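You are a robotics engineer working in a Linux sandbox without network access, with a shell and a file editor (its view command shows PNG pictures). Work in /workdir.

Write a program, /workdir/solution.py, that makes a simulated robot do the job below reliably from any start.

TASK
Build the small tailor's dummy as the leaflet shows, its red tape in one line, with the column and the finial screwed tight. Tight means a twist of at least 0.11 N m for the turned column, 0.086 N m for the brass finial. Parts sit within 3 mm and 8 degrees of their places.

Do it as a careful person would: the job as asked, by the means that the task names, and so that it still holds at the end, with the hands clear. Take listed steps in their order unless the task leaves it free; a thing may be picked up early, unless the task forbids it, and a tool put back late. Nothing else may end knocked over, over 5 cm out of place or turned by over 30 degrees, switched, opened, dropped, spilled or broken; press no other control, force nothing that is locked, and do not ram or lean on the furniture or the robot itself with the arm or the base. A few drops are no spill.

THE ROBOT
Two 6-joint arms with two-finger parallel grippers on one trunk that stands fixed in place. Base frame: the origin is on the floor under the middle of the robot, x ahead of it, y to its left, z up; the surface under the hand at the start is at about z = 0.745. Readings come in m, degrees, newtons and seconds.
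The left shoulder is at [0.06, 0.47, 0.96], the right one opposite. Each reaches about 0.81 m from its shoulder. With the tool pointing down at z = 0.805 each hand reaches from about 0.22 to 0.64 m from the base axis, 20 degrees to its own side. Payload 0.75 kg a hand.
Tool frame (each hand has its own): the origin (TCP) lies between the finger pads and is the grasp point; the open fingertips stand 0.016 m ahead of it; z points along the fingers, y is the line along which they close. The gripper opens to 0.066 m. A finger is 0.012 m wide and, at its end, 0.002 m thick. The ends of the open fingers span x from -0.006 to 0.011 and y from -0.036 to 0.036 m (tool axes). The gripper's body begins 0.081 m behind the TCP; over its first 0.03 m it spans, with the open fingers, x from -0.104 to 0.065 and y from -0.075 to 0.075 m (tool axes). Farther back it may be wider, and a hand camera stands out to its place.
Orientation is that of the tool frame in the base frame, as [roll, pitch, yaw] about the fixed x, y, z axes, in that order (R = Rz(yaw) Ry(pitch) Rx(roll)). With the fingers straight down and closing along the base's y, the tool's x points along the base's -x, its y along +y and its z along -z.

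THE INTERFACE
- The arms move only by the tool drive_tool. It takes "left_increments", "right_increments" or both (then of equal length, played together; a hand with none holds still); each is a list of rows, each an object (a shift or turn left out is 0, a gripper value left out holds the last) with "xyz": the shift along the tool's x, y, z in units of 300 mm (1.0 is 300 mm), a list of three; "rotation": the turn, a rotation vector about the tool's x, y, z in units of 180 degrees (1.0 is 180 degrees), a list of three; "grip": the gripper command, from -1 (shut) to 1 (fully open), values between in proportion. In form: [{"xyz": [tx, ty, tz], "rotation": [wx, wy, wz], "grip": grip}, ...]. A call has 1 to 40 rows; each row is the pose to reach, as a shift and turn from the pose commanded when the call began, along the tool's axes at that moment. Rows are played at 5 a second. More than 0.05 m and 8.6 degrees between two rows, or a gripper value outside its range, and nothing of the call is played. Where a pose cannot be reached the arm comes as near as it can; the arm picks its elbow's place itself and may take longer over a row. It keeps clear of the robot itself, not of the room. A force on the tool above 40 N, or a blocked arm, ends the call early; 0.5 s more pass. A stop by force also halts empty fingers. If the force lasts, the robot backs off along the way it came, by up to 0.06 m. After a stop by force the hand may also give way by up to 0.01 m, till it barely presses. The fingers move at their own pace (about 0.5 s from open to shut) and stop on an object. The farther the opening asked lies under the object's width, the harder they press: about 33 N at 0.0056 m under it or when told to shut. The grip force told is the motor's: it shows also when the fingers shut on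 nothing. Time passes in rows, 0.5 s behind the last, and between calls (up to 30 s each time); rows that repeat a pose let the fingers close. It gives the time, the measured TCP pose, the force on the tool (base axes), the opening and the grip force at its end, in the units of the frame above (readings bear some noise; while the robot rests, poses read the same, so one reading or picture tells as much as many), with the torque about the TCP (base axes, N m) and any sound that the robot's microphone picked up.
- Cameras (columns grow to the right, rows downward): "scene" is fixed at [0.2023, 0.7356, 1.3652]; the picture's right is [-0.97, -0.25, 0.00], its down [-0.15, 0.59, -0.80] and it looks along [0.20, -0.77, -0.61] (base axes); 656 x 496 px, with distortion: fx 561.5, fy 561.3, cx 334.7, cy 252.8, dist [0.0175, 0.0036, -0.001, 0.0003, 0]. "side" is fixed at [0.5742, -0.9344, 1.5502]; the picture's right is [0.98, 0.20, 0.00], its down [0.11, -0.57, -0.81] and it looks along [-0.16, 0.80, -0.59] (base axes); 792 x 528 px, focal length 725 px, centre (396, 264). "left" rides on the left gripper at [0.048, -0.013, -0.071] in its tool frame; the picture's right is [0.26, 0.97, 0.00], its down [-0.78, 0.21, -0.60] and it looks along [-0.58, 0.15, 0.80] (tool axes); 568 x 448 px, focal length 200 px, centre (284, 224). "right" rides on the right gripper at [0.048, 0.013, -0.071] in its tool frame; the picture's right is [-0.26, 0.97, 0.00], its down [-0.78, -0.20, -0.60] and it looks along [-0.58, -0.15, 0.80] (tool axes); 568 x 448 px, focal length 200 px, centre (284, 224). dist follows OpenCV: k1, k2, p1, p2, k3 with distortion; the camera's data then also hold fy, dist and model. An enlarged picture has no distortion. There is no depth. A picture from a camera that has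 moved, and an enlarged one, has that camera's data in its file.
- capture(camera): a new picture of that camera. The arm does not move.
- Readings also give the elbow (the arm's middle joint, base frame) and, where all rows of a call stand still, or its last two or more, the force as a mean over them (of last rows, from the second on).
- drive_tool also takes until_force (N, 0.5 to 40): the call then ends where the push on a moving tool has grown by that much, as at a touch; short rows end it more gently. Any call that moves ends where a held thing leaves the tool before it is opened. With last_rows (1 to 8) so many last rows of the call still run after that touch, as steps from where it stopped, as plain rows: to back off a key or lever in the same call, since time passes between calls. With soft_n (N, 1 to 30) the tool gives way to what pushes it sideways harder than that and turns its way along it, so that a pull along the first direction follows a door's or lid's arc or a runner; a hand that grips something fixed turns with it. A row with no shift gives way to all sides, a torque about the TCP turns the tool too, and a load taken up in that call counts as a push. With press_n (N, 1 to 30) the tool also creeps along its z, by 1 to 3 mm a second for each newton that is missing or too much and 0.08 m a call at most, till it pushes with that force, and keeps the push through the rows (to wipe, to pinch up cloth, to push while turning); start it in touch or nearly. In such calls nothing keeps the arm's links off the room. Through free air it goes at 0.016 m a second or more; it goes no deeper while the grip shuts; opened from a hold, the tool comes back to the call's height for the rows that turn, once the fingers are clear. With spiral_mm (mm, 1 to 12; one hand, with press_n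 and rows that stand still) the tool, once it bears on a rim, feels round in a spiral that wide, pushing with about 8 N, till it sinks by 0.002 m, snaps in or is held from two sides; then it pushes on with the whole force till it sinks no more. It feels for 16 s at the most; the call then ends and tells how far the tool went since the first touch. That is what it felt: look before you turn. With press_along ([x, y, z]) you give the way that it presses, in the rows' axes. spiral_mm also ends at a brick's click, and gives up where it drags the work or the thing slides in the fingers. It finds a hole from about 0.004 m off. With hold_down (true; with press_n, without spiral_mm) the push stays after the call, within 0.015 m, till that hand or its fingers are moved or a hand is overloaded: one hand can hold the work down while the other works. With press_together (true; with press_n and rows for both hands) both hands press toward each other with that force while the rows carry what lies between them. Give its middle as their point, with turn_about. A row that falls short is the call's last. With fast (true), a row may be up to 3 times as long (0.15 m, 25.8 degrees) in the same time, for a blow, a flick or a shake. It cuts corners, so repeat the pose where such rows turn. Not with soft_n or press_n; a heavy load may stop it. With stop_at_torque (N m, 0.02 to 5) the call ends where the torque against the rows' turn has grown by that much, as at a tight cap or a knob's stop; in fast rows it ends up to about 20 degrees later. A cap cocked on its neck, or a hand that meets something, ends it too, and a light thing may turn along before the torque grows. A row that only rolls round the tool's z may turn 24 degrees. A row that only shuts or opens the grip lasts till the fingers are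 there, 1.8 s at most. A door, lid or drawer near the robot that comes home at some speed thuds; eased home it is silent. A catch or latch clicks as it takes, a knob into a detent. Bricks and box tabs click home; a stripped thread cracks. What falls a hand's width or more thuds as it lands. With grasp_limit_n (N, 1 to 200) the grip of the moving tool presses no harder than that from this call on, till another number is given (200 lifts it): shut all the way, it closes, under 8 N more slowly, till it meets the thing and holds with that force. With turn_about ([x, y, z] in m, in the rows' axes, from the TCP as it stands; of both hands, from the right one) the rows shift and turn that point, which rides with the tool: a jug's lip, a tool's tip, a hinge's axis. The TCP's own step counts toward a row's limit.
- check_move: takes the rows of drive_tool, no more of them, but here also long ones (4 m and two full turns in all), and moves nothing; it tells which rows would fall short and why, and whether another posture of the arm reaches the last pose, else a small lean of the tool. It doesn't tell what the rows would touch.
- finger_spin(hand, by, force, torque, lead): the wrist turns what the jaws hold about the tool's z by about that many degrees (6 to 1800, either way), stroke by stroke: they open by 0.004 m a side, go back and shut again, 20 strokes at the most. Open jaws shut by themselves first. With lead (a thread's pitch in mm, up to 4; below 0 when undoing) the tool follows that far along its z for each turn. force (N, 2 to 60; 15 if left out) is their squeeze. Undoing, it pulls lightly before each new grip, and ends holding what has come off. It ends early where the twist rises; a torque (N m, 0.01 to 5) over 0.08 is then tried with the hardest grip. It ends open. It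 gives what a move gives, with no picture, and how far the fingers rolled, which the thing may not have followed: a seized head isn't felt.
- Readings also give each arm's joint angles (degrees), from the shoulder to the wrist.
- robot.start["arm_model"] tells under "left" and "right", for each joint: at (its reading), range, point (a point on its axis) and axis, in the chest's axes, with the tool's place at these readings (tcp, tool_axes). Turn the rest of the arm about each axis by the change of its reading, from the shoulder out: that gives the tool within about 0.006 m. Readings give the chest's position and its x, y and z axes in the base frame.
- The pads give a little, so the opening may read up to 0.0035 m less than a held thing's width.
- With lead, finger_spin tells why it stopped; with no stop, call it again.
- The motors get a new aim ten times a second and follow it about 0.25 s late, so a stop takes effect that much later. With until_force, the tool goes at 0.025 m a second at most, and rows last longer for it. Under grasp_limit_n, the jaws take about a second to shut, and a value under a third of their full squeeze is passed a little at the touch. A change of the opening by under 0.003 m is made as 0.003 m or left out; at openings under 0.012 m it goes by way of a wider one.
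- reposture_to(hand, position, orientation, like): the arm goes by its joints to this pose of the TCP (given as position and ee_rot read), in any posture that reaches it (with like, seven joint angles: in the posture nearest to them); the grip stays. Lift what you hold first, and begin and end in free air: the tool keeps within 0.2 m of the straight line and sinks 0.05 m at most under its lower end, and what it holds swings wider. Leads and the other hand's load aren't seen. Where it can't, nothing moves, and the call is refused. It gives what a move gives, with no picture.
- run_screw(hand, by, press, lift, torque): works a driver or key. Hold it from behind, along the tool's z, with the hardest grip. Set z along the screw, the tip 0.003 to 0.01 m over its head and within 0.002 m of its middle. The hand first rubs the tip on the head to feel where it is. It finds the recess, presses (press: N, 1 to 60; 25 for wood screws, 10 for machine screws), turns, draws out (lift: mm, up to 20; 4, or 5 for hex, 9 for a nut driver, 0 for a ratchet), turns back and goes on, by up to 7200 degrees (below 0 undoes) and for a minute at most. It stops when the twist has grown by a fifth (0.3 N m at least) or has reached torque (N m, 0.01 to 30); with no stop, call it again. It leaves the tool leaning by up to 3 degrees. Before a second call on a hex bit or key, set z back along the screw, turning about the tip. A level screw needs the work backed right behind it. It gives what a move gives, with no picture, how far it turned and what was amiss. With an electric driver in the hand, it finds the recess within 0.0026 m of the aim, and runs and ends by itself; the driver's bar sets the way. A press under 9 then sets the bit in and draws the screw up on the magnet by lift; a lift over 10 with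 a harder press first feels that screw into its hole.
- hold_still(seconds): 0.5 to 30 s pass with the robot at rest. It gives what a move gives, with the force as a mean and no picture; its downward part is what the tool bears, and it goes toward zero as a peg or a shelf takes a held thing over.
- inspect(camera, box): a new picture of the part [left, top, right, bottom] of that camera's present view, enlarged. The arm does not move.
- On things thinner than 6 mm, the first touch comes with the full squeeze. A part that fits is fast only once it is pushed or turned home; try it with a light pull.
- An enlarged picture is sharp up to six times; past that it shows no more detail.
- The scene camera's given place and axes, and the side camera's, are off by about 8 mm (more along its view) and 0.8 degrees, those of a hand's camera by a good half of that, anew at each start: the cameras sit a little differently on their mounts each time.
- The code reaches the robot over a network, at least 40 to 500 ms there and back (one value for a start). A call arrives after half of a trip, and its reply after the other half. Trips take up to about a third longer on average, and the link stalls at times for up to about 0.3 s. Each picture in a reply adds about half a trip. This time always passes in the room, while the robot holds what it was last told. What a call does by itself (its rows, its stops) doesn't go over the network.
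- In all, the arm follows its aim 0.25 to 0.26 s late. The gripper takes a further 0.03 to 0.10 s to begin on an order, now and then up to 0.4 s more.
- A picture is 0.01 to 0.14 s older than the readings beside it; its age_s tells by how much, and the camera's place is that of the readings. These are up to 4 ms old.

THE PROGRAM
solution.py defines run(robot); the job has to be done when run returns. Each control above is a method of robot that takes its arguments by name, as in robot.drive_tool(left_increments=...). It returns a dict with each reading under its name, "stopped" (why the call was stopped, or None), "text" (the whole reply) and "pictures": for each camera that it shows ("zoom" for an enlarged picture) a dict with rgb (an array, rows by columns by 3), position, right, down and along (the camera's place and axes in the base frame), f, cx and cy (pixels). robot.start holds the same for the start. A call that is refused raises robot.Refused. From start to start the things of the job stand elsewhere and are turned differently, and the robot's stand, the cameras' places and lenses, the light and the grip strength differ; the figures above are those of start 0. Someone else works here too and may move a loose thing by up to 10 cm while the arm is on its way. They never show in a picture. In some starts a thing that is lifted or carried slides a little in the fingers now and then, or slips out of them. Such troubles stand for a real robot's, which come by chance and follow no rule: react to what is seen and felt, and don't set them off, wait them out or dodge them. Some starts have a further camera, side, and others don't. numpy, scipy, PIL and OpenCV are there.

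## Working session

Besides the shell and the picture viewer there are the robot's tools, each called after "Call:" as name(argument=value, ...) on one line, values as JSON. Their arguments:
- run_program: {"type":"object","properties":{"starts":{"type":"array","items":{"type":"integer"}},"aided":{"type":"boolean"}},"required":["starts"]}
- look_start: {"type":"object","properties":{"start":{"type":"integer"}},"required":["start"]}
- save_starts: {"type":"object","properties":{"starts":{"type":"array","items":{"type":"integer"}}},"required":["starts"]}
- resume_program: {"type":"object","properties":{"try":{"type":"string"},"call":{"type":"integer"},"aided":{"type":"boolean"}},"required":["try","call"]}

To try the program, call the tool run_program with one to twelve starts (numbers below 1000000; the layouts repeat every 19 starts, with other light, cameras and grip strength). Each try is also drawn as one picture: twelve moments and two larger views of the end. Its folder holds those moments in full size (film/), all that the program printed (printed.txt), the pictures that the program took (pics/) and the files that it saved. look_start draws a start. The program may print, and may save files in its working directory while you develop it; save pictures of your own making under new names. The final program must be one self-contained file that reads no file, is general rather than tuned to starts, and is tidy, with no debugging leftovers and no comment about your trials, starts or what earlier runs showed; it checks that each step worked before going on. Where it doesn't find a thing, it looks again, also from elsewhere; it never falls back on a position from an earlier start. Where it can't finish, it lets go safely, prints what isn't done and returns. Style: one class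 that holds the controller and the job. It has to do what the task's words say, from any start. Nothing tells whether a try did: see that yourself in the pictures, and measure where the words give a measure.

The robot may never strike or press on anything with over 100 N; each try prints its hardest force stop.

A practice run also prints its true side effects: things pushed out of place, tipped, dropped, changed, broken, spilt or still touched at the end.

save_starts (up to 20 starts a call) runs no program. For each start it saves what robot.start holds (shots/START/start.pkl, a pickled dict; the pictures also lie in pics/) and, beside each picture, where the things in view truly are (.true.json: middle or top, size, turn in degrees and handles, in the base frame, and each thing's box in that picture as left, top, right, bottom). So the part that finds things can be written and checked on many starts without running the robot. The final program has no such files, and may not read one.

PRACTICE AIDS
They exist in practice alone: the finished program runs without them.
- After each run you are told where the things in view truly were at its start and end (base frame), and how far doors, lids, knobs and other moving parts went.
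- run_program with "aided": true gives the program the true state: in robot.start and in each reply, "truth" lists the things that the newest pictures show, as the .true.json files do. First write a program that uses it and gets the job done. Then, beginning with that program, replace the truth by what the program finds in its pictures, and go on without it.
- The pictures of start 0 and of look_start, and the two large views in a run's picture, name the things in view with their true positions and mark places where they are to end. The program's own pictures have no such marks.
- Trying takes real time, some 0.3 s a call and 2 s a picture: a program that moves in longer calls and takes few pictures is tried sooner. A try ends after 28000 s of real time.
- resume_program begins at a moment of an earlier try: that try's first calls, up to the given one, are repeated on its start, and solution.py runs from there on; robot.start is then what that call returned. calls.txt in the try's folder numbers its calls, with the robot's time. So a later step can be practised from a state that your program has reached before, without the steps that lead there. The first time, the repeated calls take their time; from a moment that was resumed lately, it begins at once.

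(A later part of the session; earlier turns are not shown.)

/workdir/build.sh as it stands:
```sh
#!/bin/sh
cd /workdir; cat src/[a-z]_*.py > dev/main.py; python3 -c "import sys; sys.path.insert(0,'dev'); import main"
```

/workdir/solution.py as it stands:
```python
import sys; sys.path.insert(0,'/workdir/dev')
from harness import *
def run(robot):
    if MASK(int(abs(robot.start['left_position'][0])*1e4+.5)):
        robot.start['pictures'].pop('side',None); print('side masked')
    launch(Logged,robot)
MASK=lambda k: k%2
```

Call:
run_program(starts=[224,225,226,227,228,229,230,231,232,233,234,235], aided=true)

```text
start 224: the program ran to its end; ended at 1305 s after 1133 calls; force stops 0; side effects: none; picture: runs/053_start224/film.png
truly, at the start (base frame, m): dummy foot middle [0.343, 0.323, 0.76], turned -7.0 degrees; brass collar middle [0.308, 0.105, 0.75], turned -62.0 degrees; hip block middle [0.513, -0.05, 0.772], turned 152.0 degrees; waist block middle [0.298, 0.487, 0.77], turned 151.0 degrees; chest block middle [0.369, -0.015, 0.768], turned 17.0 degrees; shoulder block middle [0.425, 0.552, 0.771], turned 160.0 degrees; neck block middle [0.465, 0.335, 0.764], turned 3.0 degrees; neck disc middle [0.4, 0.201, 0.75], turned -85.0 degrees; turned column middle [0.496, 0.21, 0.761], turned -88.0 degrees; brass finial middle [0.454, 0.08, 0.759], turned -156.0 degrees; leaflet middle [0.642, 0.244, 0.878], turned -92.0 degrees
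truly, at the end (base frame, m): dummy foot middle [0.312, 0.24, 0.76], turned -4.0 degrees; brass collar middle [0.312, 0.24, 0.827], turned -38.0 degrees; hip block middle [0.313, 0.239, 0.86], turned -111.0 degrees; waist block middle [0.313, 0.24, 0.902], turned -111.0 degrees; chest block middle [0.31, 0.24, 0.941], turned -111.0 degrees; shoulder block middle [0.311, 0.24, 0.981], turned -111.0 degrees; neck block middle [0.313, 0.239, 1.016], turned -112.0 degrees; neck disc middle [0.313, 0.239, 1.024], turned -107.0 degrees; turned column middle [0.312, 0.24, 0.808], turned -93.0 degrees; brass finial middle [0.313, 0.239, 1.044], turned 138.0 degrees; new rubber middle [0.344, -0.74, 0.765], turned -90.0 degrees; wooden rest middle [0.344, -0.74, 0.753], turned -90.0 degrees; clamp bar middle [0.44, -0.74, 0.751], turned -87.0 degrees; leaflet middle [0.642, 0.244, 0.878], turned -92.0 degrees
[95 t90] survey leaflet (-1,-7,1) cpu 36
The dummy is built.
[1133 t1298] end cpu 143 hip -111 wai -111 che -111 sho -111 nec -112

start 225: the program ran to its end; ended at 1472 s after 1236 calls; force stops 0; side effects: none; picture: runs/053_start225/film.png
truly, at the start (base frame, m): dummy foot middle [0.395, 0.34, 0.76], turned -28.0 degrees; brass collar middle [0.375, 0.197, 0.75], turned 13.0 degrees; hip block middle [0.286, 0.02, 0.772], turned 101.0 degrees; waist block middle [0.296, 0.546, 0.77], turned 55.0 degrees; chest block middle [0.376, -0.154, 0.768], turned -95.0 degrees; shoulder block middle [0.619, 0.462, 0.771], turned 13.0 degrees; neck block middle [0.3, 0.119, 0.764], turned -15.0 degrees; neck disc middle [0.519, 0.496, 0.75], turned 88.0 degrees; turned column middle [0.466, 0.19, 0.761], turned 50.0 degrees; brass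 finial middle [0.372, 0.586, 0.759], turned -141.0 degrees; leaflet middle [0.678, 0.188, 0.878], turned -92.0 degrees
truly, at the end (base frame, m): dummy foot middle [0.351, 0.234, 0.76], turned -29.0 degrees; brass collar middle [0.35, 0.234, 0.827], turned 118.0 degrees; hip block middle [0.352, 0.234, 0.86], turned -115.0 degrees; waist block middle [0.351, 0.234, 0.902], turned -115.0 degrees; chest block middle [0.348, 0.236, 0.941], turned -115.0 degrees; shoulder block middle [0.349, 0.236, 0.981], turned -115.0 degrees; neck block middle [0.35, 0.235, 1.016], turned -116.0 degrees; neck disc middle [0.351, 0.236, 1.024], turned 33.0 degrees; turned column middle [0.351, 0.234, 0.808], turned 174.0 degrees; brass finial middle [0.35, 0.235, 1.044], turned 155.0 degrees; new rubber middle [0.344, -0.74, 0.765], turned -90.0 degrees; wooden rest middle [0.344, -0.74, 0.753], turned -90.0 degrees; clamp bar middle [0.44, -0.74, 0.751], turned -87.0 degrees
[85 t92] survey waist(1.7,1.6,-0,0.5,0)* chest(2.7,2,0.5,-0.1,0)* leaflet (3,-1,-1) cpu 40
[174 t185] forget column(-30,40,24,126,-93) confirm
[174 t185] recover Trouble('the column is not where it was') confirm:1737 < put:1797 < relay:1805 < <genexpr>:1836
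Trouble with 1 parts fitted: the column is not where it was.
[235 t259] forget chest(-4,78.6,0.5,2,0) confirm
[235 t259] recover Trouble('the chest is not where it was') confirm:1737 < take_hold:1765 < pick:1777 < relay:1804
Trouble with 1 parts fitted: the chest is not where it was.
[601 t708] recover Trouble('the left arm was stopped: stopped in row 6 (left hand): the held thing left the tool; the commanded pose is now the measured one') move_joints:1204 < travel:1330 < go:1333 < insert:1966 < add:2111
Trouble with 4 parts fitted: the left arm was stopped: stopped in row 6 (left hand): the held thing left the tool; the commanded pose is now the measured one.
[601 t708] forget waist(12.1,-165.4,160.8,48.3,-89.9) put_back
The dummy is built.
[1236 t1467] end cpu 213 hip -115 wai -115 che -115 sho -115 nec -116

start 226: the program ran to its end; ended at 2545 s after 1385 calls; force stops 0; side effects: none; picture: runs/053_start226/film.png
truly, at the start (base frame, m): dummy foot middle [0.309, 0.125, 0.76], turned -157.0 degrees; brass collar middle [0.598, 0.279, 0.75], turned 38.0 degrees; hip block middle [0.526, -0.088, 0.772], turned -94.0 degrees; waist block middle [0.398, 0.269, 0.77], turned 155.0 degrees; chest block middle [0.329, -0.161, 0.768], turned 155.0 degrees; shoulder block middle [0.654, 0.374, 0.771], turned -88.0 degrees; neck block middle [0.499, -0.002, 0.764], turned 59.0 degrees; neck disc middle [0.515, 0.327, 0.75], turned 111.0 degrees; turned column middle [0.475, 0.159, 0.761], turned 77.0 degrees; brass finial middle [0.549, 0.13, 0.759], turned -102.0 degrees
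truly, at the end (base frame, m): dummy foot middle [0.308, 0.126, 0.76], turned -157.0 degrees; brass collar middle [0.308, 0.125, 0.827], turned 10.0 degrees; hip block middle [0.309, 0.125, 0.86], turned -115.0 degrees; waist block middle [0.309, 0.125, 0.902], turned -115.0 degrees; chest block middle [0.306, 0.127, 0.941], turned -115.0 degrees; shoulder block middle [0.306, 0.127, 0.981], turned -115.0 degrees; neck block middle [0.308, 0.126, 1.016], turned -116.0 degrees; neck disc middle [0.309, 0.126, 1.024], turned -80.0 degrees; turned column middle [0.308, 0.126, 0.808], turned -100.0 degrees; brass finial middle [0.308, 0.126, 1.044], turned -113.0 degrees; new rubber middle [0.394, -0.84, 0.765], turned -90.0 degrees; wooden rest middle [0.394, -0.84, 0.753], turned -90.0 degrees; clamp bar middle [0.49, -0.84, 0.751], turned -87.0 degrees
side masked
[23 t13] FALSE FIND scene waist(-25.5,-14.4,0,-1.1,0)
[24 t13] FALSE FIND scene column(-29.3,-15.7,-0.3,-1.6,0.2)
[25 t13] FALSE FIND scene chest(-37.1,-12.7,0.5,178.5,0)
[26 t13] FALSE FIND scene neck(-32.7,-15.2,0,-58.4,0)
[27 t13] FALSE FIND scene collar(-25.7,-17.4,-0,0,0)
[28 t13] FALSE FIND scene finial(-29.4,-16,0.5,0,0)
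[92 t133] survey foot(-4.5,-2,-0.1,0,0) column(-4.4,-2.5,-0.2,-0.3,-0.3) collar(-4.7,-2.7,-0,0,0) hip(-5,-2.3,0.5,-0.4,0) chest(-5.2,-0.8,0.5,179.8,0)* shoulder(-4.5,-2.4,0.5,0.3,0) neck(-4.1,-2.5,0,31.3,0)* disc(-4.2,-2.3,-0.3,0,0) finial(-4.2,-2.6,0.5,0,0) leaflet (-17,2,-2) cpu 40
[648 t1076] recover Trouble('the right arm was stopped: stopped in row 4 (right hand): the held thing left the tool; the commanded pose is now the measured one') move_joints:1204 < travel:1330 < go:1333 < insert:1966 < add:2111
Trouble with 5 parts fitted: the right arm was stopped: stopped in row 4 (right hand): the held thing left the tool; the commanded pose is now the measured one.
[648 t1076] forget chest(-220.3,151,196.2,154.3,-153.5) put_back
[658 t1086] nudge chest(-5.4,0.7,2.3,-90.1,0.2) chest [0.547, -0.041, 0.768] yaw -93.0 tilt 157
[666 t1128] forget chest(-26.6,53.6,-0.5,-90.1,0.3) nudge
[717 t1263] recover Trouble('the right arm was stopped: stopped in row 13 (right hand): the held thing left the tool; the commanded pose is now the measured one') move_joints:1204 < travel:1330 < go:1333 < put:1788
Trouble with 5 parts fitted: the right arm was stopped: stopped in row 13 (right hand): the held thing left the tool; the commanded pose is now the measured one.
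[717 t1263] forget chest(-4.5,-8.3,30.5,-94.2,-49.2) put_back
[824 t1544] forget chest(-42.1,-4.4,12,-121.5,13.1) confirm
[824 t1544] recover Trouble('the chest is not where it was') confirm:1737 < put:1797 < relay:1805 < <genexpr>:1836
Trouble with 5 parts fitted: the chest is not where it was.
The dummy is built.
[1385 t2542] end cpu 435 hip -115 wai -115 che -115 sho -115 nec -116

start 227: the program ran to its end; ended at 1270 s after 1092 calls; force stops 0; side effects: none; picture: runs/053_start227/film.png
truly, at the start (base frame, m): dummy foot middle [0.379, 0.229, 0.76], turned -10.0 degrees; brass collar middle [0.394, 0.429, 0.75], turned 172.0 degrees; hip block middle [0.501, -0.035, 0.772], turned 128.0 degrees; waist block middle [0.503, 0.364, 0.77], turned -22.0 degrees; chest block middle [0.507, 0.136, 0.768], turned -93.0 degrees; shoulder block middle [0.477, 0.508, 0.771], turned 17.0 degrees; neck block middle [0.256, 0.341, 0.764], turned -73.0 degrees; neck disc middle [0.205, 0.553, 0.75], turned 110.0 degrees; turned column middle [0.34, -0.074, 0.761], turned -101.0 degrees; brass finial middle [0.278, 0.104, 0.759], turned -126.0 degrees; leaflet middle [0.703, 0.273, 0.878], turned -95.0 degrees
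truly, at the end (base frame, m): dummy foot middle [0.362, 0.214, 0.76], turned -8.0 degrees; brass collar middle [0.362, 0.214, 0.827], turned 130.0 degrees; hip block middle [0.362, 0.213, 0.86], turned -115.0 degrees; waist block middle [0.362, 0.214, 0.902], turned -116.0 degrees; chest block middle [0.358, 0.215, 0.941], turned -116.0 degrees; shoulder block middle [0.359, 0.215, 0.981], turned -116.0 degrees; neck block middle [0.361, 0.214, 1.016], turned -117.0 degrees; neck disc middle [0.36, 0.214, 1.024], turned -31.0 degrees; turned column middle [0.362, 0.214, 0.808], turned 59.0 degrees; brass finial middle [0.361, 0.214, 1.044], turned -140.0 degrees; new rubber middle [0.344, -0.74, 0.765], turned -90.0 degrees; wooden rest middle [0.344, -0.74, 0.753], turned -90.0 degrees; clamp bar middle [0.44, -0.74, 0.751], turned -87.0 degrees; leaflet middle [0.703, 0.273, 0.878], turned -95.0 degrees
side masked
[156 t111] survey neck(-1,0.7,-0,-4.4,0)* leaflet (-2,9,-1) cpu 56
The dummy is built.
[1092 t1268] end cpu 135 hip -115 wai -116 che -116 sho -116 nec -117

start 228: the program ran to its end; ended at 1685 s after 1306 calls; force stops 0; side effects: none; picture: runs/053_start228/film.png
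truly, at the start (base frame, m): dummy foot middle [0.315, 0.116, 0.76], turned -161.0 degrees; brass collar middle [0.348, -0.06, 0.75], turned -157.0 degrees; hip block middle [0.524, 0.104, 0.772], turned 91.0 degrees; waist block middle [0.582, 0.282, 0.77], turned 42.0 degrees; chest block middle [0.441, -0.068, 0.768], turned -179.0 degrees; shoulder block middle [0.437, 0.257, 0.771], turned -163.0 degrees; neck block middle [0.587, -0.198, 0.764], turned 20.0 degrees; neck disc middle [0.331, 0.334, 0.75], turned 170.0 degrees; turned column middle [0.331, -0.236, 0.761], turned 11.0 degrees; brass finial middle [0.448, 0.018, 0.759], turned -146.0 degrees
truly, at the end (base frame, m): dummy foot middle [0.315, 0.116, 0.76], turned -161.0 degrees; brass collar middle [0.315, 0.116, 0.827], turned 172.0 degrees; hip block middle [0.316, 0.116, 0.86], turned -114.0 degrees; waist block middle [0.316, 0.116, 0.902], turned -114.0 degrees; chest block middle [0.313, 0.117, 0.941], turned -115.0 degrees; shoulder block middle [0.314, 0.117, 0.981], turned -115.0 degrees; neck block middle [0.316, 0.116, 1.016], turned -117.0 degrees; neck disc middle [0.315, 0.116, 1.024], turned 66.0 degrees; turned column middle [0.315, 0.116, 0.808], turned 155.0 degrees; brass finial middle [0.316, 0.116, 1.044], turned 148.0 degrees; new rubber middle [0.394, -0.84, 0.765], turned -90.0 degrees; wooden rest middle [0.394, -0.84, 0.753], turned -90.0 degrees
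[105 t107] survey foot(0.3,6,-0.1,0,0) column(1.9,5.9,-0.4,0.7,-0.1) collar(1.4,6.4,0,0,0.1) hip(0.6,6.5,0.5,0.5,0) waist(-0.5,6.3,0,0.1,0) chest(1.3,6.5,0.5,0.1,0)* shoulder(-0.3,5.9,0.5,-0.2,0) neck(2.1,6.9,-0,-7,0)* disc(-0.9,5.9,-0.3,0,0) finial(1,6.9,0.6,0,0) leaflet (2,14,-0) cpu 45
[201 t233] forget finial(58.6,-23.3,0.6,0,0) confirm
[201 t233] recover Trouble('the finial is not where it was') confirm:1737 < take_hold:1765 < pick:1777 < relay:1804
Trouble with 1 parts fitted: the finial is not where it was.
[736 t904] recover Trouble('the left arm was stopped: stopped in row 8 (left hand): the held thing left the tool; the commanded pose is now the measured one') move_joints:1204 < travel:1330 < go:1333 < insert:1966 < add:2111
Trouble with 7 parts fitted: the left arm was stopped: stopped in row 8 (left hand): the held thing left the tool; the commanded pose is now the measured one.
[736 t904] forget neck(-36.7,21.1,196.3,38.7,-99.3) put_back
The dummy is built.
[1306 t1678] end cpu 178 hip -114 wai -114 che -115 sho -115 nec -117

start 229: the program ran to its end; ended at 1206 s after 985 calls; force stops 0; side effects: none; picture: runs/053_start229/film.png
truly, at the start (base frame, m): dummy foot middle [0.43, 0.02, 0.76], turned 121.0 degrees; brass collar middle [0.452, 0.192, 0.75], turned 172.0 degrees; hip block middle [0.584, 0.027, 0.772], turned 89.0 degrees; waist block middle [0.54, 0.286, 0.77], turned -161.0 degrees; chest block middle [0.325, -0.157, 0.768], turned 159.0 degrees; shoulder block middle [0.661, 0.39, 0.771], turned -141.0 degrees; neck block middle [0.521, 0.172, 0.764], turned -78.0 degrees; neck disc middle [0.613, 0.157, 0.75], turned 43.0 degrees; turned column middle [0.498, -0.212, 0.761], turned 148.0 degrees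; brass finial middle [0.394, 0.24, 0.759], turned 114.0 degrees
truly, at the end (base frame, m): dummy foot middle [0.342, 0.123, 0.76], turned 139.0 degrees; brass collar middle [0.342, 0.123, 0.827], turned 164.0 degrees; hip block middle [0.343, 0.123, 0.86], turned -118.0 degrees; waist block middle [0.343, 0.123, 0.902], turned -117.0 degrees; chest block middle [0.34, 0.124, 0.941], turned -117.0 degrees; shoulder block middle [0.341, 0.124, 0.981], turned -117.0 degrees; neck block middle [0.342, 0.123, 1.016], turned -119.0 degrees; neck disc middle [0.343, 0.123, 1.024], turned 10.0 degrees; turned column middle [0.342, 0.123, 0.808], turned 122.0 degrees; brass finial middle [0.342, 0.123, 1.044], turned 64.0 degrees; new rubber middle [0.444, -0.84, 0.765], turned -90.0 degrees; wooden rest middle [0.444, -0.84, 0.753], turned -90.0 degrees
side masked
[79 t79] survey leaflet  cpu 29
The dummy is built.
[985 t1204] end cpu 108 hip -118 wai -117 che -117 sho -117 nec -119

start 230: the program ran to its end; ended at 1736 s after 1134 calls; force stops 0; side effects: none; picture: runs/053_start230/film.png
truly, at the start (base frame, m): dummy foot middle [0.443, 0.101, 0.76], turned -55.0 degrees; brass collar middle [0.352, 0.286, 0.75], turned 114.0 degrees; hip block middle [0.457, -0.239, 0.772], turned 105.0 degrees; waist block middle [0.364, 0.426, 0.77], turned 113.0 degrees; chest block middle [0.345, -0.117, 0.768], turned -150.0 degrees; shoulder block middle [0.558, 0.395, 0.771], turned -73.0 degrees; neck block middle [0.538, -0.114, 0.764], turned 116.0 degrees; neck disc middle [0.444, 0.25, 0.75], turned 58.0 degrees; turned column middle [0.462, -0.067, 0.761], turned -113.0 degrees; brass finial middle [0.471, 0.335, 0.759],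 turned 8.0 degrees
truly, at the end (base frame, m): dummy foot middle [0.379, 0.161, 0.76], turned -43.0 degrees; brass collar middle [0.379, 0.161, 0.827], turned 110.0 degrees; hip block middle [0.38, 0.16, 0.86], turned -118.0 degrees; waist block middle [0.38, 0.161, 0.902], turned -118.0 degrees; chest block middle [0.378, 0.162, 0.941], turned -119.0 degrees; shoulder block middle [0.378, 0.162, 0.981], turned -119.0 degrees; neck block middle [0.38, 0.161, 1.016], turned -120.0 degrees; neck disc middle [0.381, 0.162, 1.024], turned 72.0 degrees; turned column middle [0.379, 0.161, 0.808], turned 60.0 degrees; brass finial middle [0.38, 0.161, 1.044], turned -79.0 degrees
[85 t113] survey column(0.2,4.2,-0.1,0.7,0.1) neck(0.1,3.1,0,-41.5,0)* leaflet (-1,13,-1) cpu 33
The dummy is built.
[1134 t1726] end cpu 140 hip -118 wai -118 che -119 sho -119 nec -120

start 231: the program ran to its end; ended at 1645 s after 1061 calls; force stops 0; side effects: none; picture: runs/053_start231/film.png
truly, at the start (base frame, m): dummy foot middle [0.306, 0.234, 0.76], turned 102.0 degrees; brass collar middle [0.51, 0.273, 0.75], turned -149.0 degrees; hip block middle [0.556, 0.145, 0.772], turned 2.0 degrees; waist block middle [0.501, 0.402, 0.77], turned 151.0 degrees; chest block middle [0.344, -0.105, 0.768], turned -87.0 degrees; shoulder block middle [0.516, 0.553, 0.771], turned -69.0 degrees; neck block middle [0.541, -0.017, 0.764], turned 177.0 degrees; neck disc middle [0.366, 0.108, 0.75], turned 4.0 degrees; turned column middle [0.473, 0.043, 0.761], turned 18.0 degrees; brass finial middle [0.414, 0.482, 0.759], turned 141.0 degrees; leaflet middle [0.732, 0.202, 0.878], turned -86.0 degrees
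truly, at the end (base frame, m): dummy foot middle [0.305, 0.235, 0.76], turned 102.0 degrees; brass collar middle [0.306, 0.235, 0.827], turned -169.0 degrees; hip block middle [0.306, 0.235, 0.86], turned -110.0 degrees; waist block middle [0.306, 0.236, 0.902], turned -110.0 degrees; chest block middle [0.302, 0.237, 0.941], turned -110.0 degrees; shoulder block middle [0.303, 0.237, 0.981], turned -110.0 degrees; neck block middle [0.305, 0.237, 1.016], turned -112.0 degrees; neck disc middle [0.305, 0.237, 1.024], turned -104.0 degrees; turned column middle [0.305, 0.235, 0.808], turned -138.0 degrees; brass finial middle [0.305, 0.237, 1.044], turned 75.0 degrees; new rubber middle [0.394, -0.74, 0.765], turned -90.0 degrees; wooden rest middle [0.394, -0.74, 0.753], turned -90.0 degrees; clamp bar middle [0.49, -0.74, 0.751], turned -87.0 degrees
side masked
[84 t110] survey foot(6.1,0.1,-0.1,0,0) column(4.7,-1,-0.3,0.6,0.3) collar(7.4,-1.6,0,0,0.1) hip(6.1,-1.5,0.5,-0.4,0) waist(8,-1.1,0,-0.4,0) chest(4.2,-0.4,0.5,-0.1,0) shoulder(9.3,-2.1,0.5,-0,0) neck(4.7,-2.2,-0,40.5,0)* disc(5.4,-0.7,-0.3,0,0) finial(8.5,-1.5,0.5,0,0) leaflet (9,5,-1) cpu 30
[634 t981] recover Trouble('the left arm was stopped: stopped in row 6 (left hand): the held thing left the tool; the commanded pose is now the measured one') move_joints:1204 < move:1220 < pick:1779 < add:2110
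Trouble with 7 parts fitted: the left arm was stopped: stopped in row 6 (left hand): the held thing left the tool; the commanded pose is now the measured one.
The dummy is built.
[1061 t1639] end cpu 116 hip -110 wai -110 che -110 sho -110 nec -112

start 232: the program ran to its end; ended at 1504 s after 1208 calls; force stops 0; side effects: none; picture: runs/053_start232/film.png
truly, at the start (base frame, m): dummy foot middle [0.56, 0.078, 0.76], turned -143.0 degrees; brass collar middle [0.314, 0.168, 0.75], turned 79.0 degrees; hip block middle [0.575, -0.285, 0.772], turned -174.0 degrees; waist block middle [0.446, 0.512, 0.77], turned -21.0 degrees; chest block middle [0.411, -0.221, 0.768], turned -109.0 degrees; shoulder block middle [0.62, 0.362, 0.771], turned 104.0 degrees; neck block middle [0.294, -0.032, 0.764], turned 93.0 degrees; neck disc middle [0.485, 0.317, 0.75], turned -144.0 degrees; turned column middle [0.527, -0.097, 0.761], turned -112.0 degrees; brass finial middle [0.436, 0.066, 0.759], turned 92.0 degrees
truly, at the end (base frame, m): dummy foot middle [0.401, 0.18, 0.76], turned -132.0 degrees; brass collar middle [0.401, 0.18, 0.827], turned 89.0 degrees; hip block middle [0.402, 0.18, 0.86], turned -120.0 degrees; waist block middle [0.402, 0.18, 0.902], turned -120.0 degrees; chest block middle [0.399, 0.182, 0.941], turned -120.0 degrees; shoulder block middle [0.399, 0.182, 0.981], turned -120.0 degrees; neck block middle [0.401, 0.181, 1.016], turned -122.0 degrees; neck disc middle [0.4, 0.181, 1.024], turned -166.0 degrees; turned column middle [0.401, 0.18, 0.808], turned 62.0 degrees; brass finial middle [0.401, 0.181, 1.044], turned 51.0 degrees; new rubber middle [0.444, -0.84, 0.765], turned -90.0 degrees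; wooden rest middle [0.444, -0.84, 0.753], turned -90.0 degrees
[87 t91] survey foot(-1.3,5.7,-0.1,0,0.1) column(0.3,5.3,-0.3,1,0.1) hip(2.1,5.7,0.5,0.1,0) waist(-5.1,5.2,0,1,0) shoulder(-3.2,6.4,0.5,0.2,0) disc(-3.6,5.6,-0.3,0,0) finial(-1,4.6,0.5,0,0) leaflet (-9,4,-0) cpu 30
The dummy is built.
[1208 t1497] end cpu 144 hip -120 wai -120 che -120 sho -120 nec -122

start 233: the program ran to its end; ended at 1395 s after 1043 calls; force stops 0; side effects: none; picture: runs/053_start233/film.png
truly, at the start (base frame, m): dummy foot middle [0.351, 0.116, 0.76], turned 154.0 degrees; brass collar middle [0.508, 0.094, 0.75], turned -78.0 degrees; hip block middle [0.371, -0.263, 0.772], turned 115.0 degrees; waist block middle [0.447, 0.267, 0.77], turned 178.0 degrees; chest block middle [0.311, -0.079, 0.768], turned -13.0 degrees; shoulder block middle [0.412, 0.411, 0.771], turned -42.0 degrees; neck block middle [0.506, 0.331, 0.764], turned 135.0 degrees; neck disc middle [0.486, 0.536, 0.75], turned -16.0 degrees; turned column middle [0.335, 0.303, 0.761], turned -144.0 degrees; brass finial middle [0.313, 0.389, 0.759], turned -142.0 degrees; leaflet middle [0.712, 0.173, 0.878], turned -91.0 degrees
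truly, at the end (base frame, m): dummy foot middle [0.351, 0.116, 0.76], turned 154.0 degrees; brass collar middle [0.35, 0.116, 0.827], turned -73.0 degrees; hip block middle [0.351, 0.115, 0.86], turned -118.0 degrees; waist block middle [0.351, 0.116, 0.902], turned -118.0 degrees; chest block middle [0.348, 0.118, 0.941], turned -119.0 degrees; shoulder block middle [0.348, 0.118, 0.981], turned -120.0 degrees; neck block middle [0.35, 0.117, 1.016], turned -121.0 degrees; neck disc middle [0.35, 0.117, 1.024], turned 159.0 degrees; turned column middle [0.351, 0.116, 0.808], turned -8.0 degrees; brass finial middle [0.35, 0.117, 1.044], turned -170.0 degrees; new rubber middle [0.344, -0.79, 0.765], turned -90.0 degrees; wooden rest middle [0.344, -0.79, 0.753], turned -90.0 degrees; clamp bar middle [0.44, -0.79, 0.751], turned -87.0 degrees
[93 t104] survey neck(-1.4,0.1,0,-14.8,0)* leaflet (-6,5,-0) cpu 39
[501 t658] recover Trouble('the left arm was stopped: stopped in row 7 (left hand): the held thing left the tool; the commanded pose is now the measured one') move_joints:1204 < travel:1330 < go:1333 < insert:1966 < add:2111
Trouble with 5 parts fitted: the left arm was stopped: stopped in row 7 (left hand): the held thing left the tool; the commanded pose is now the measured one.
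[501 t658] forget chest(-3.5,10.7,160.4,-1.9,0.4) put_back
The dummy is built.
[1043 t1388] end cpu 158 hip -118 wai -118 che -119 sho -120 nec -121

start 234: the program ran to its end; ended at 1578 s after 1115 calls; force stops 0; side effects: none; picture: runs/053_start234/film.png
truly, at the start (base frame, m): dummy foot middle [0.44, 0.057, 0.76], turned -117.0 degrees; brass collar middle [0.473, 0.329, 0.75], turned 122.0 degrees; hip block middle [0.498, -0.106, 0.772], turned 72.0 degrees; waist block middle [0.375, 0.399, 0.77], turned -130.0 degrees; chest block middle [0.387, -0.164, 0.768], turned 95.0 degrees; shoulder block middle [0.482, 0.221, 0.771], turned 153.0 degrees; neck block middle [0.324, -0.31, 0.764], turned 88.0 degrees; neck disc middle [0.312, 0.264, 0.75], turned -50.0 degrees; turned column middle [0.298, -0.09, 0.761], turned -110.0 degrees; brass finial middle [0.274, 0.169, 0.759], turned -54.0 degrees; leaflet middle [0.692, 0.07, 0.878], turned -82.0 degrees
truly, at the end (base frame, m): dummy foot middle [0.359, 0.151, 0.76], turned -115.0 degrees; brass collar middle [0.359, 0.15, 0.827], turned 78.0 degrees; hip block middle [0.36, 0.15, 0.86], turned -118.0 degrees; waist block middle [0.36, 0.15, 0.902], turned -118.0 degrees; chest block middle [0.357, 0.152, 0.941], turned -118.0 degrees; shoulder block middle [0.358, 0.152, 0.981], turned -118.0 degrees; neck block middle [0.36, 0.151, 1.016], turned -119.0 degrees; neck disc middle [0.361, 0.151, 1.024], turned -165.0 degrees; turned column middle [0.359, 0.151, 0.808], turned 34.0 degrees; brass finial middle [0.36, 0.151, 1.044], turned -57.0 degrees; new rubber middle [0.344, -0.84, 0.765], turned -90.0 degrees; wooden rest middle [0.344, -0.84, 0.753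], turned -90.0 degrees; clamp bar middle [0.44, -0.84, 0.751], turned -87.0 degrees
side masked
[73 t93] survey foot(7.4,2.4,-0.1,0,0) column(8.4,2.3,-0.5,0.1,0.1) collar(6.8,2.2,0,0,0) hip(8.3,2.8,0.5,-0,0) waist(6.4,1.7,-0,0,0) chest(8,2.1,0.5,0.6,0) shoulder(7.4,1.8,0.5,-0.1,0) neck(8.4,1.7,-0,-5,0)* disc(7.4,2.3,-0.3,0,0) finial(7.6,1.3,0.5,0,0) leaflet (9,3,0) cpu 36
[168 t240] forget neck(-40.1,-32.8,-0,2.1,0) confirm
[168 t240] recover Trouble('the neck is not where it was') confirm:1737 < take_hold:1765 < pick:1777 < relay:1804
Trouble with 1 parts fitted: the neck is not where it was.
[472 t673] recover Trouble('the left arm was stopped: stopped in row 6 (left hand): the held thing left the tool; the commanded pose is now the measured one') move_joints:1204 < travel:1330 < go:1333 < insert:1966 < add:2111
Trouble with 2 parts fitted: the left arm was stopped: stopped in row 6 (left hand): the held thing left the tool; the commanded pose is now the measured one.
[472 t673] forget collar(2.3,-2.1,133.9,0,2) put_back
The dummy is built.
[1115 t1574] end cpu 130 hip -118 wai -118 che -118 sho -118 nec -119

start 235: the program ran to its end; ended at 1560 s after 1190 calls; force stops 0; side effects: none; picture: runs/053_start235/film.png
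truly, at the start (base frame, m): dummy foot middle [0.493, 0.039, 0.76], turned 11.0 degrees; brass collar middle [0.369, 0.24, 0.75], turned 155.0 degrees; hip block middle [0.383, -0.145, 0.772], turned -21.0 degrees; waist block middle [0.338, 0.402, 0.77], turned 16.0 degrees; chest block middle [0.533, -0.106, 0.768], turned 105.0 degrees; shoulder block middle [0.443, 0.331, 0.771], turned 89.0 degrees; neck block middle [0.307, 0.101, 0.764], turned 94.0 degrees; neck disc middle [0.436, 0.524, 0.75], turned 93.0 degrees; turned column middle [0.494, 0.224, 0.761], turned 141.0 degrees; brass finial middle [0.197, 0.505, 0.759], turned -102.0 degrees; leaflet middle [0.696, 0.171, 0.878], turned -90.0 degrees
truly, at the end (base frame, m): dummy foot middle [0.376, 0.161, 0.76], turned -10.0 degrees; brass collar middle [0.376, 0.162, 0.827], turned 104.0 degrees; hip block middle [0.377, 0.161, 0.86], turned -119.0 degrees; waist block middle [0.377, 0.161, 0.902], turned -119.0 degrees; chest block middle [0.374, 0.163, 0.941], turned -120.0 degrees; shoulder block middle [0.374, 0.163, 0.981], turned -121.0 degrees; neck block middle [0.376, 0.162, 1.016], turned -122.0 degrees; neck disc middle [0.376, 0.162, 1.024], turned -30.0 degrees; turned column middle [0.376, 0.161, 0.808], turned -100.0 degrees; brass finial middle [0.376, 0.162, 1.044], turned -55.0 degrees; new rubber middle [0.344, -0.74, 0.765], turned -90.0 degrees; wooden rest middle [0.344, -0.74, 0.753], turned -90.0 degrees; clamp bar middle [0.44, -0.74, 0.751], turned -87.0 degrees
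[95 t110] survey leaflet (-4,-1,1) cpu 42
[288 t355] recover Trouble('the left arm was stopped: stopped in row 5 (left hand): the held thing left the tool; the commanded pose is now the measured one') move_joints:1204 < travel:1330 < go:1333 < insert:1966 < add:2111
Trouble with 1 parts fitted: the left arm was stopped: stopped in row 5 (left hand): the held thing left the tool; the commanded pose is now the measured one.
[288 t355] forget column(-12.1,-11.7,62.5,0,0.3) put_back
The dummy is built.
[1190 t1552] end cpu 154 hip -119 wai -119 che -120 sho -121 nec -122
```

```bash
cd /workdir && ./build.sh && cp dev/main.py solution.py && wc -l solution.py && awk 'length>100' solution.py | head; python -m py_compile solution.py && echo ok; ls runs | tail -5; grep -n "open(\|truth\|pickle\|imwrite\|savez" solution.py | head
```

```text
2189 solution.py
ok
053_start231
053_start232
053_start233
053_start234
053_start235
```

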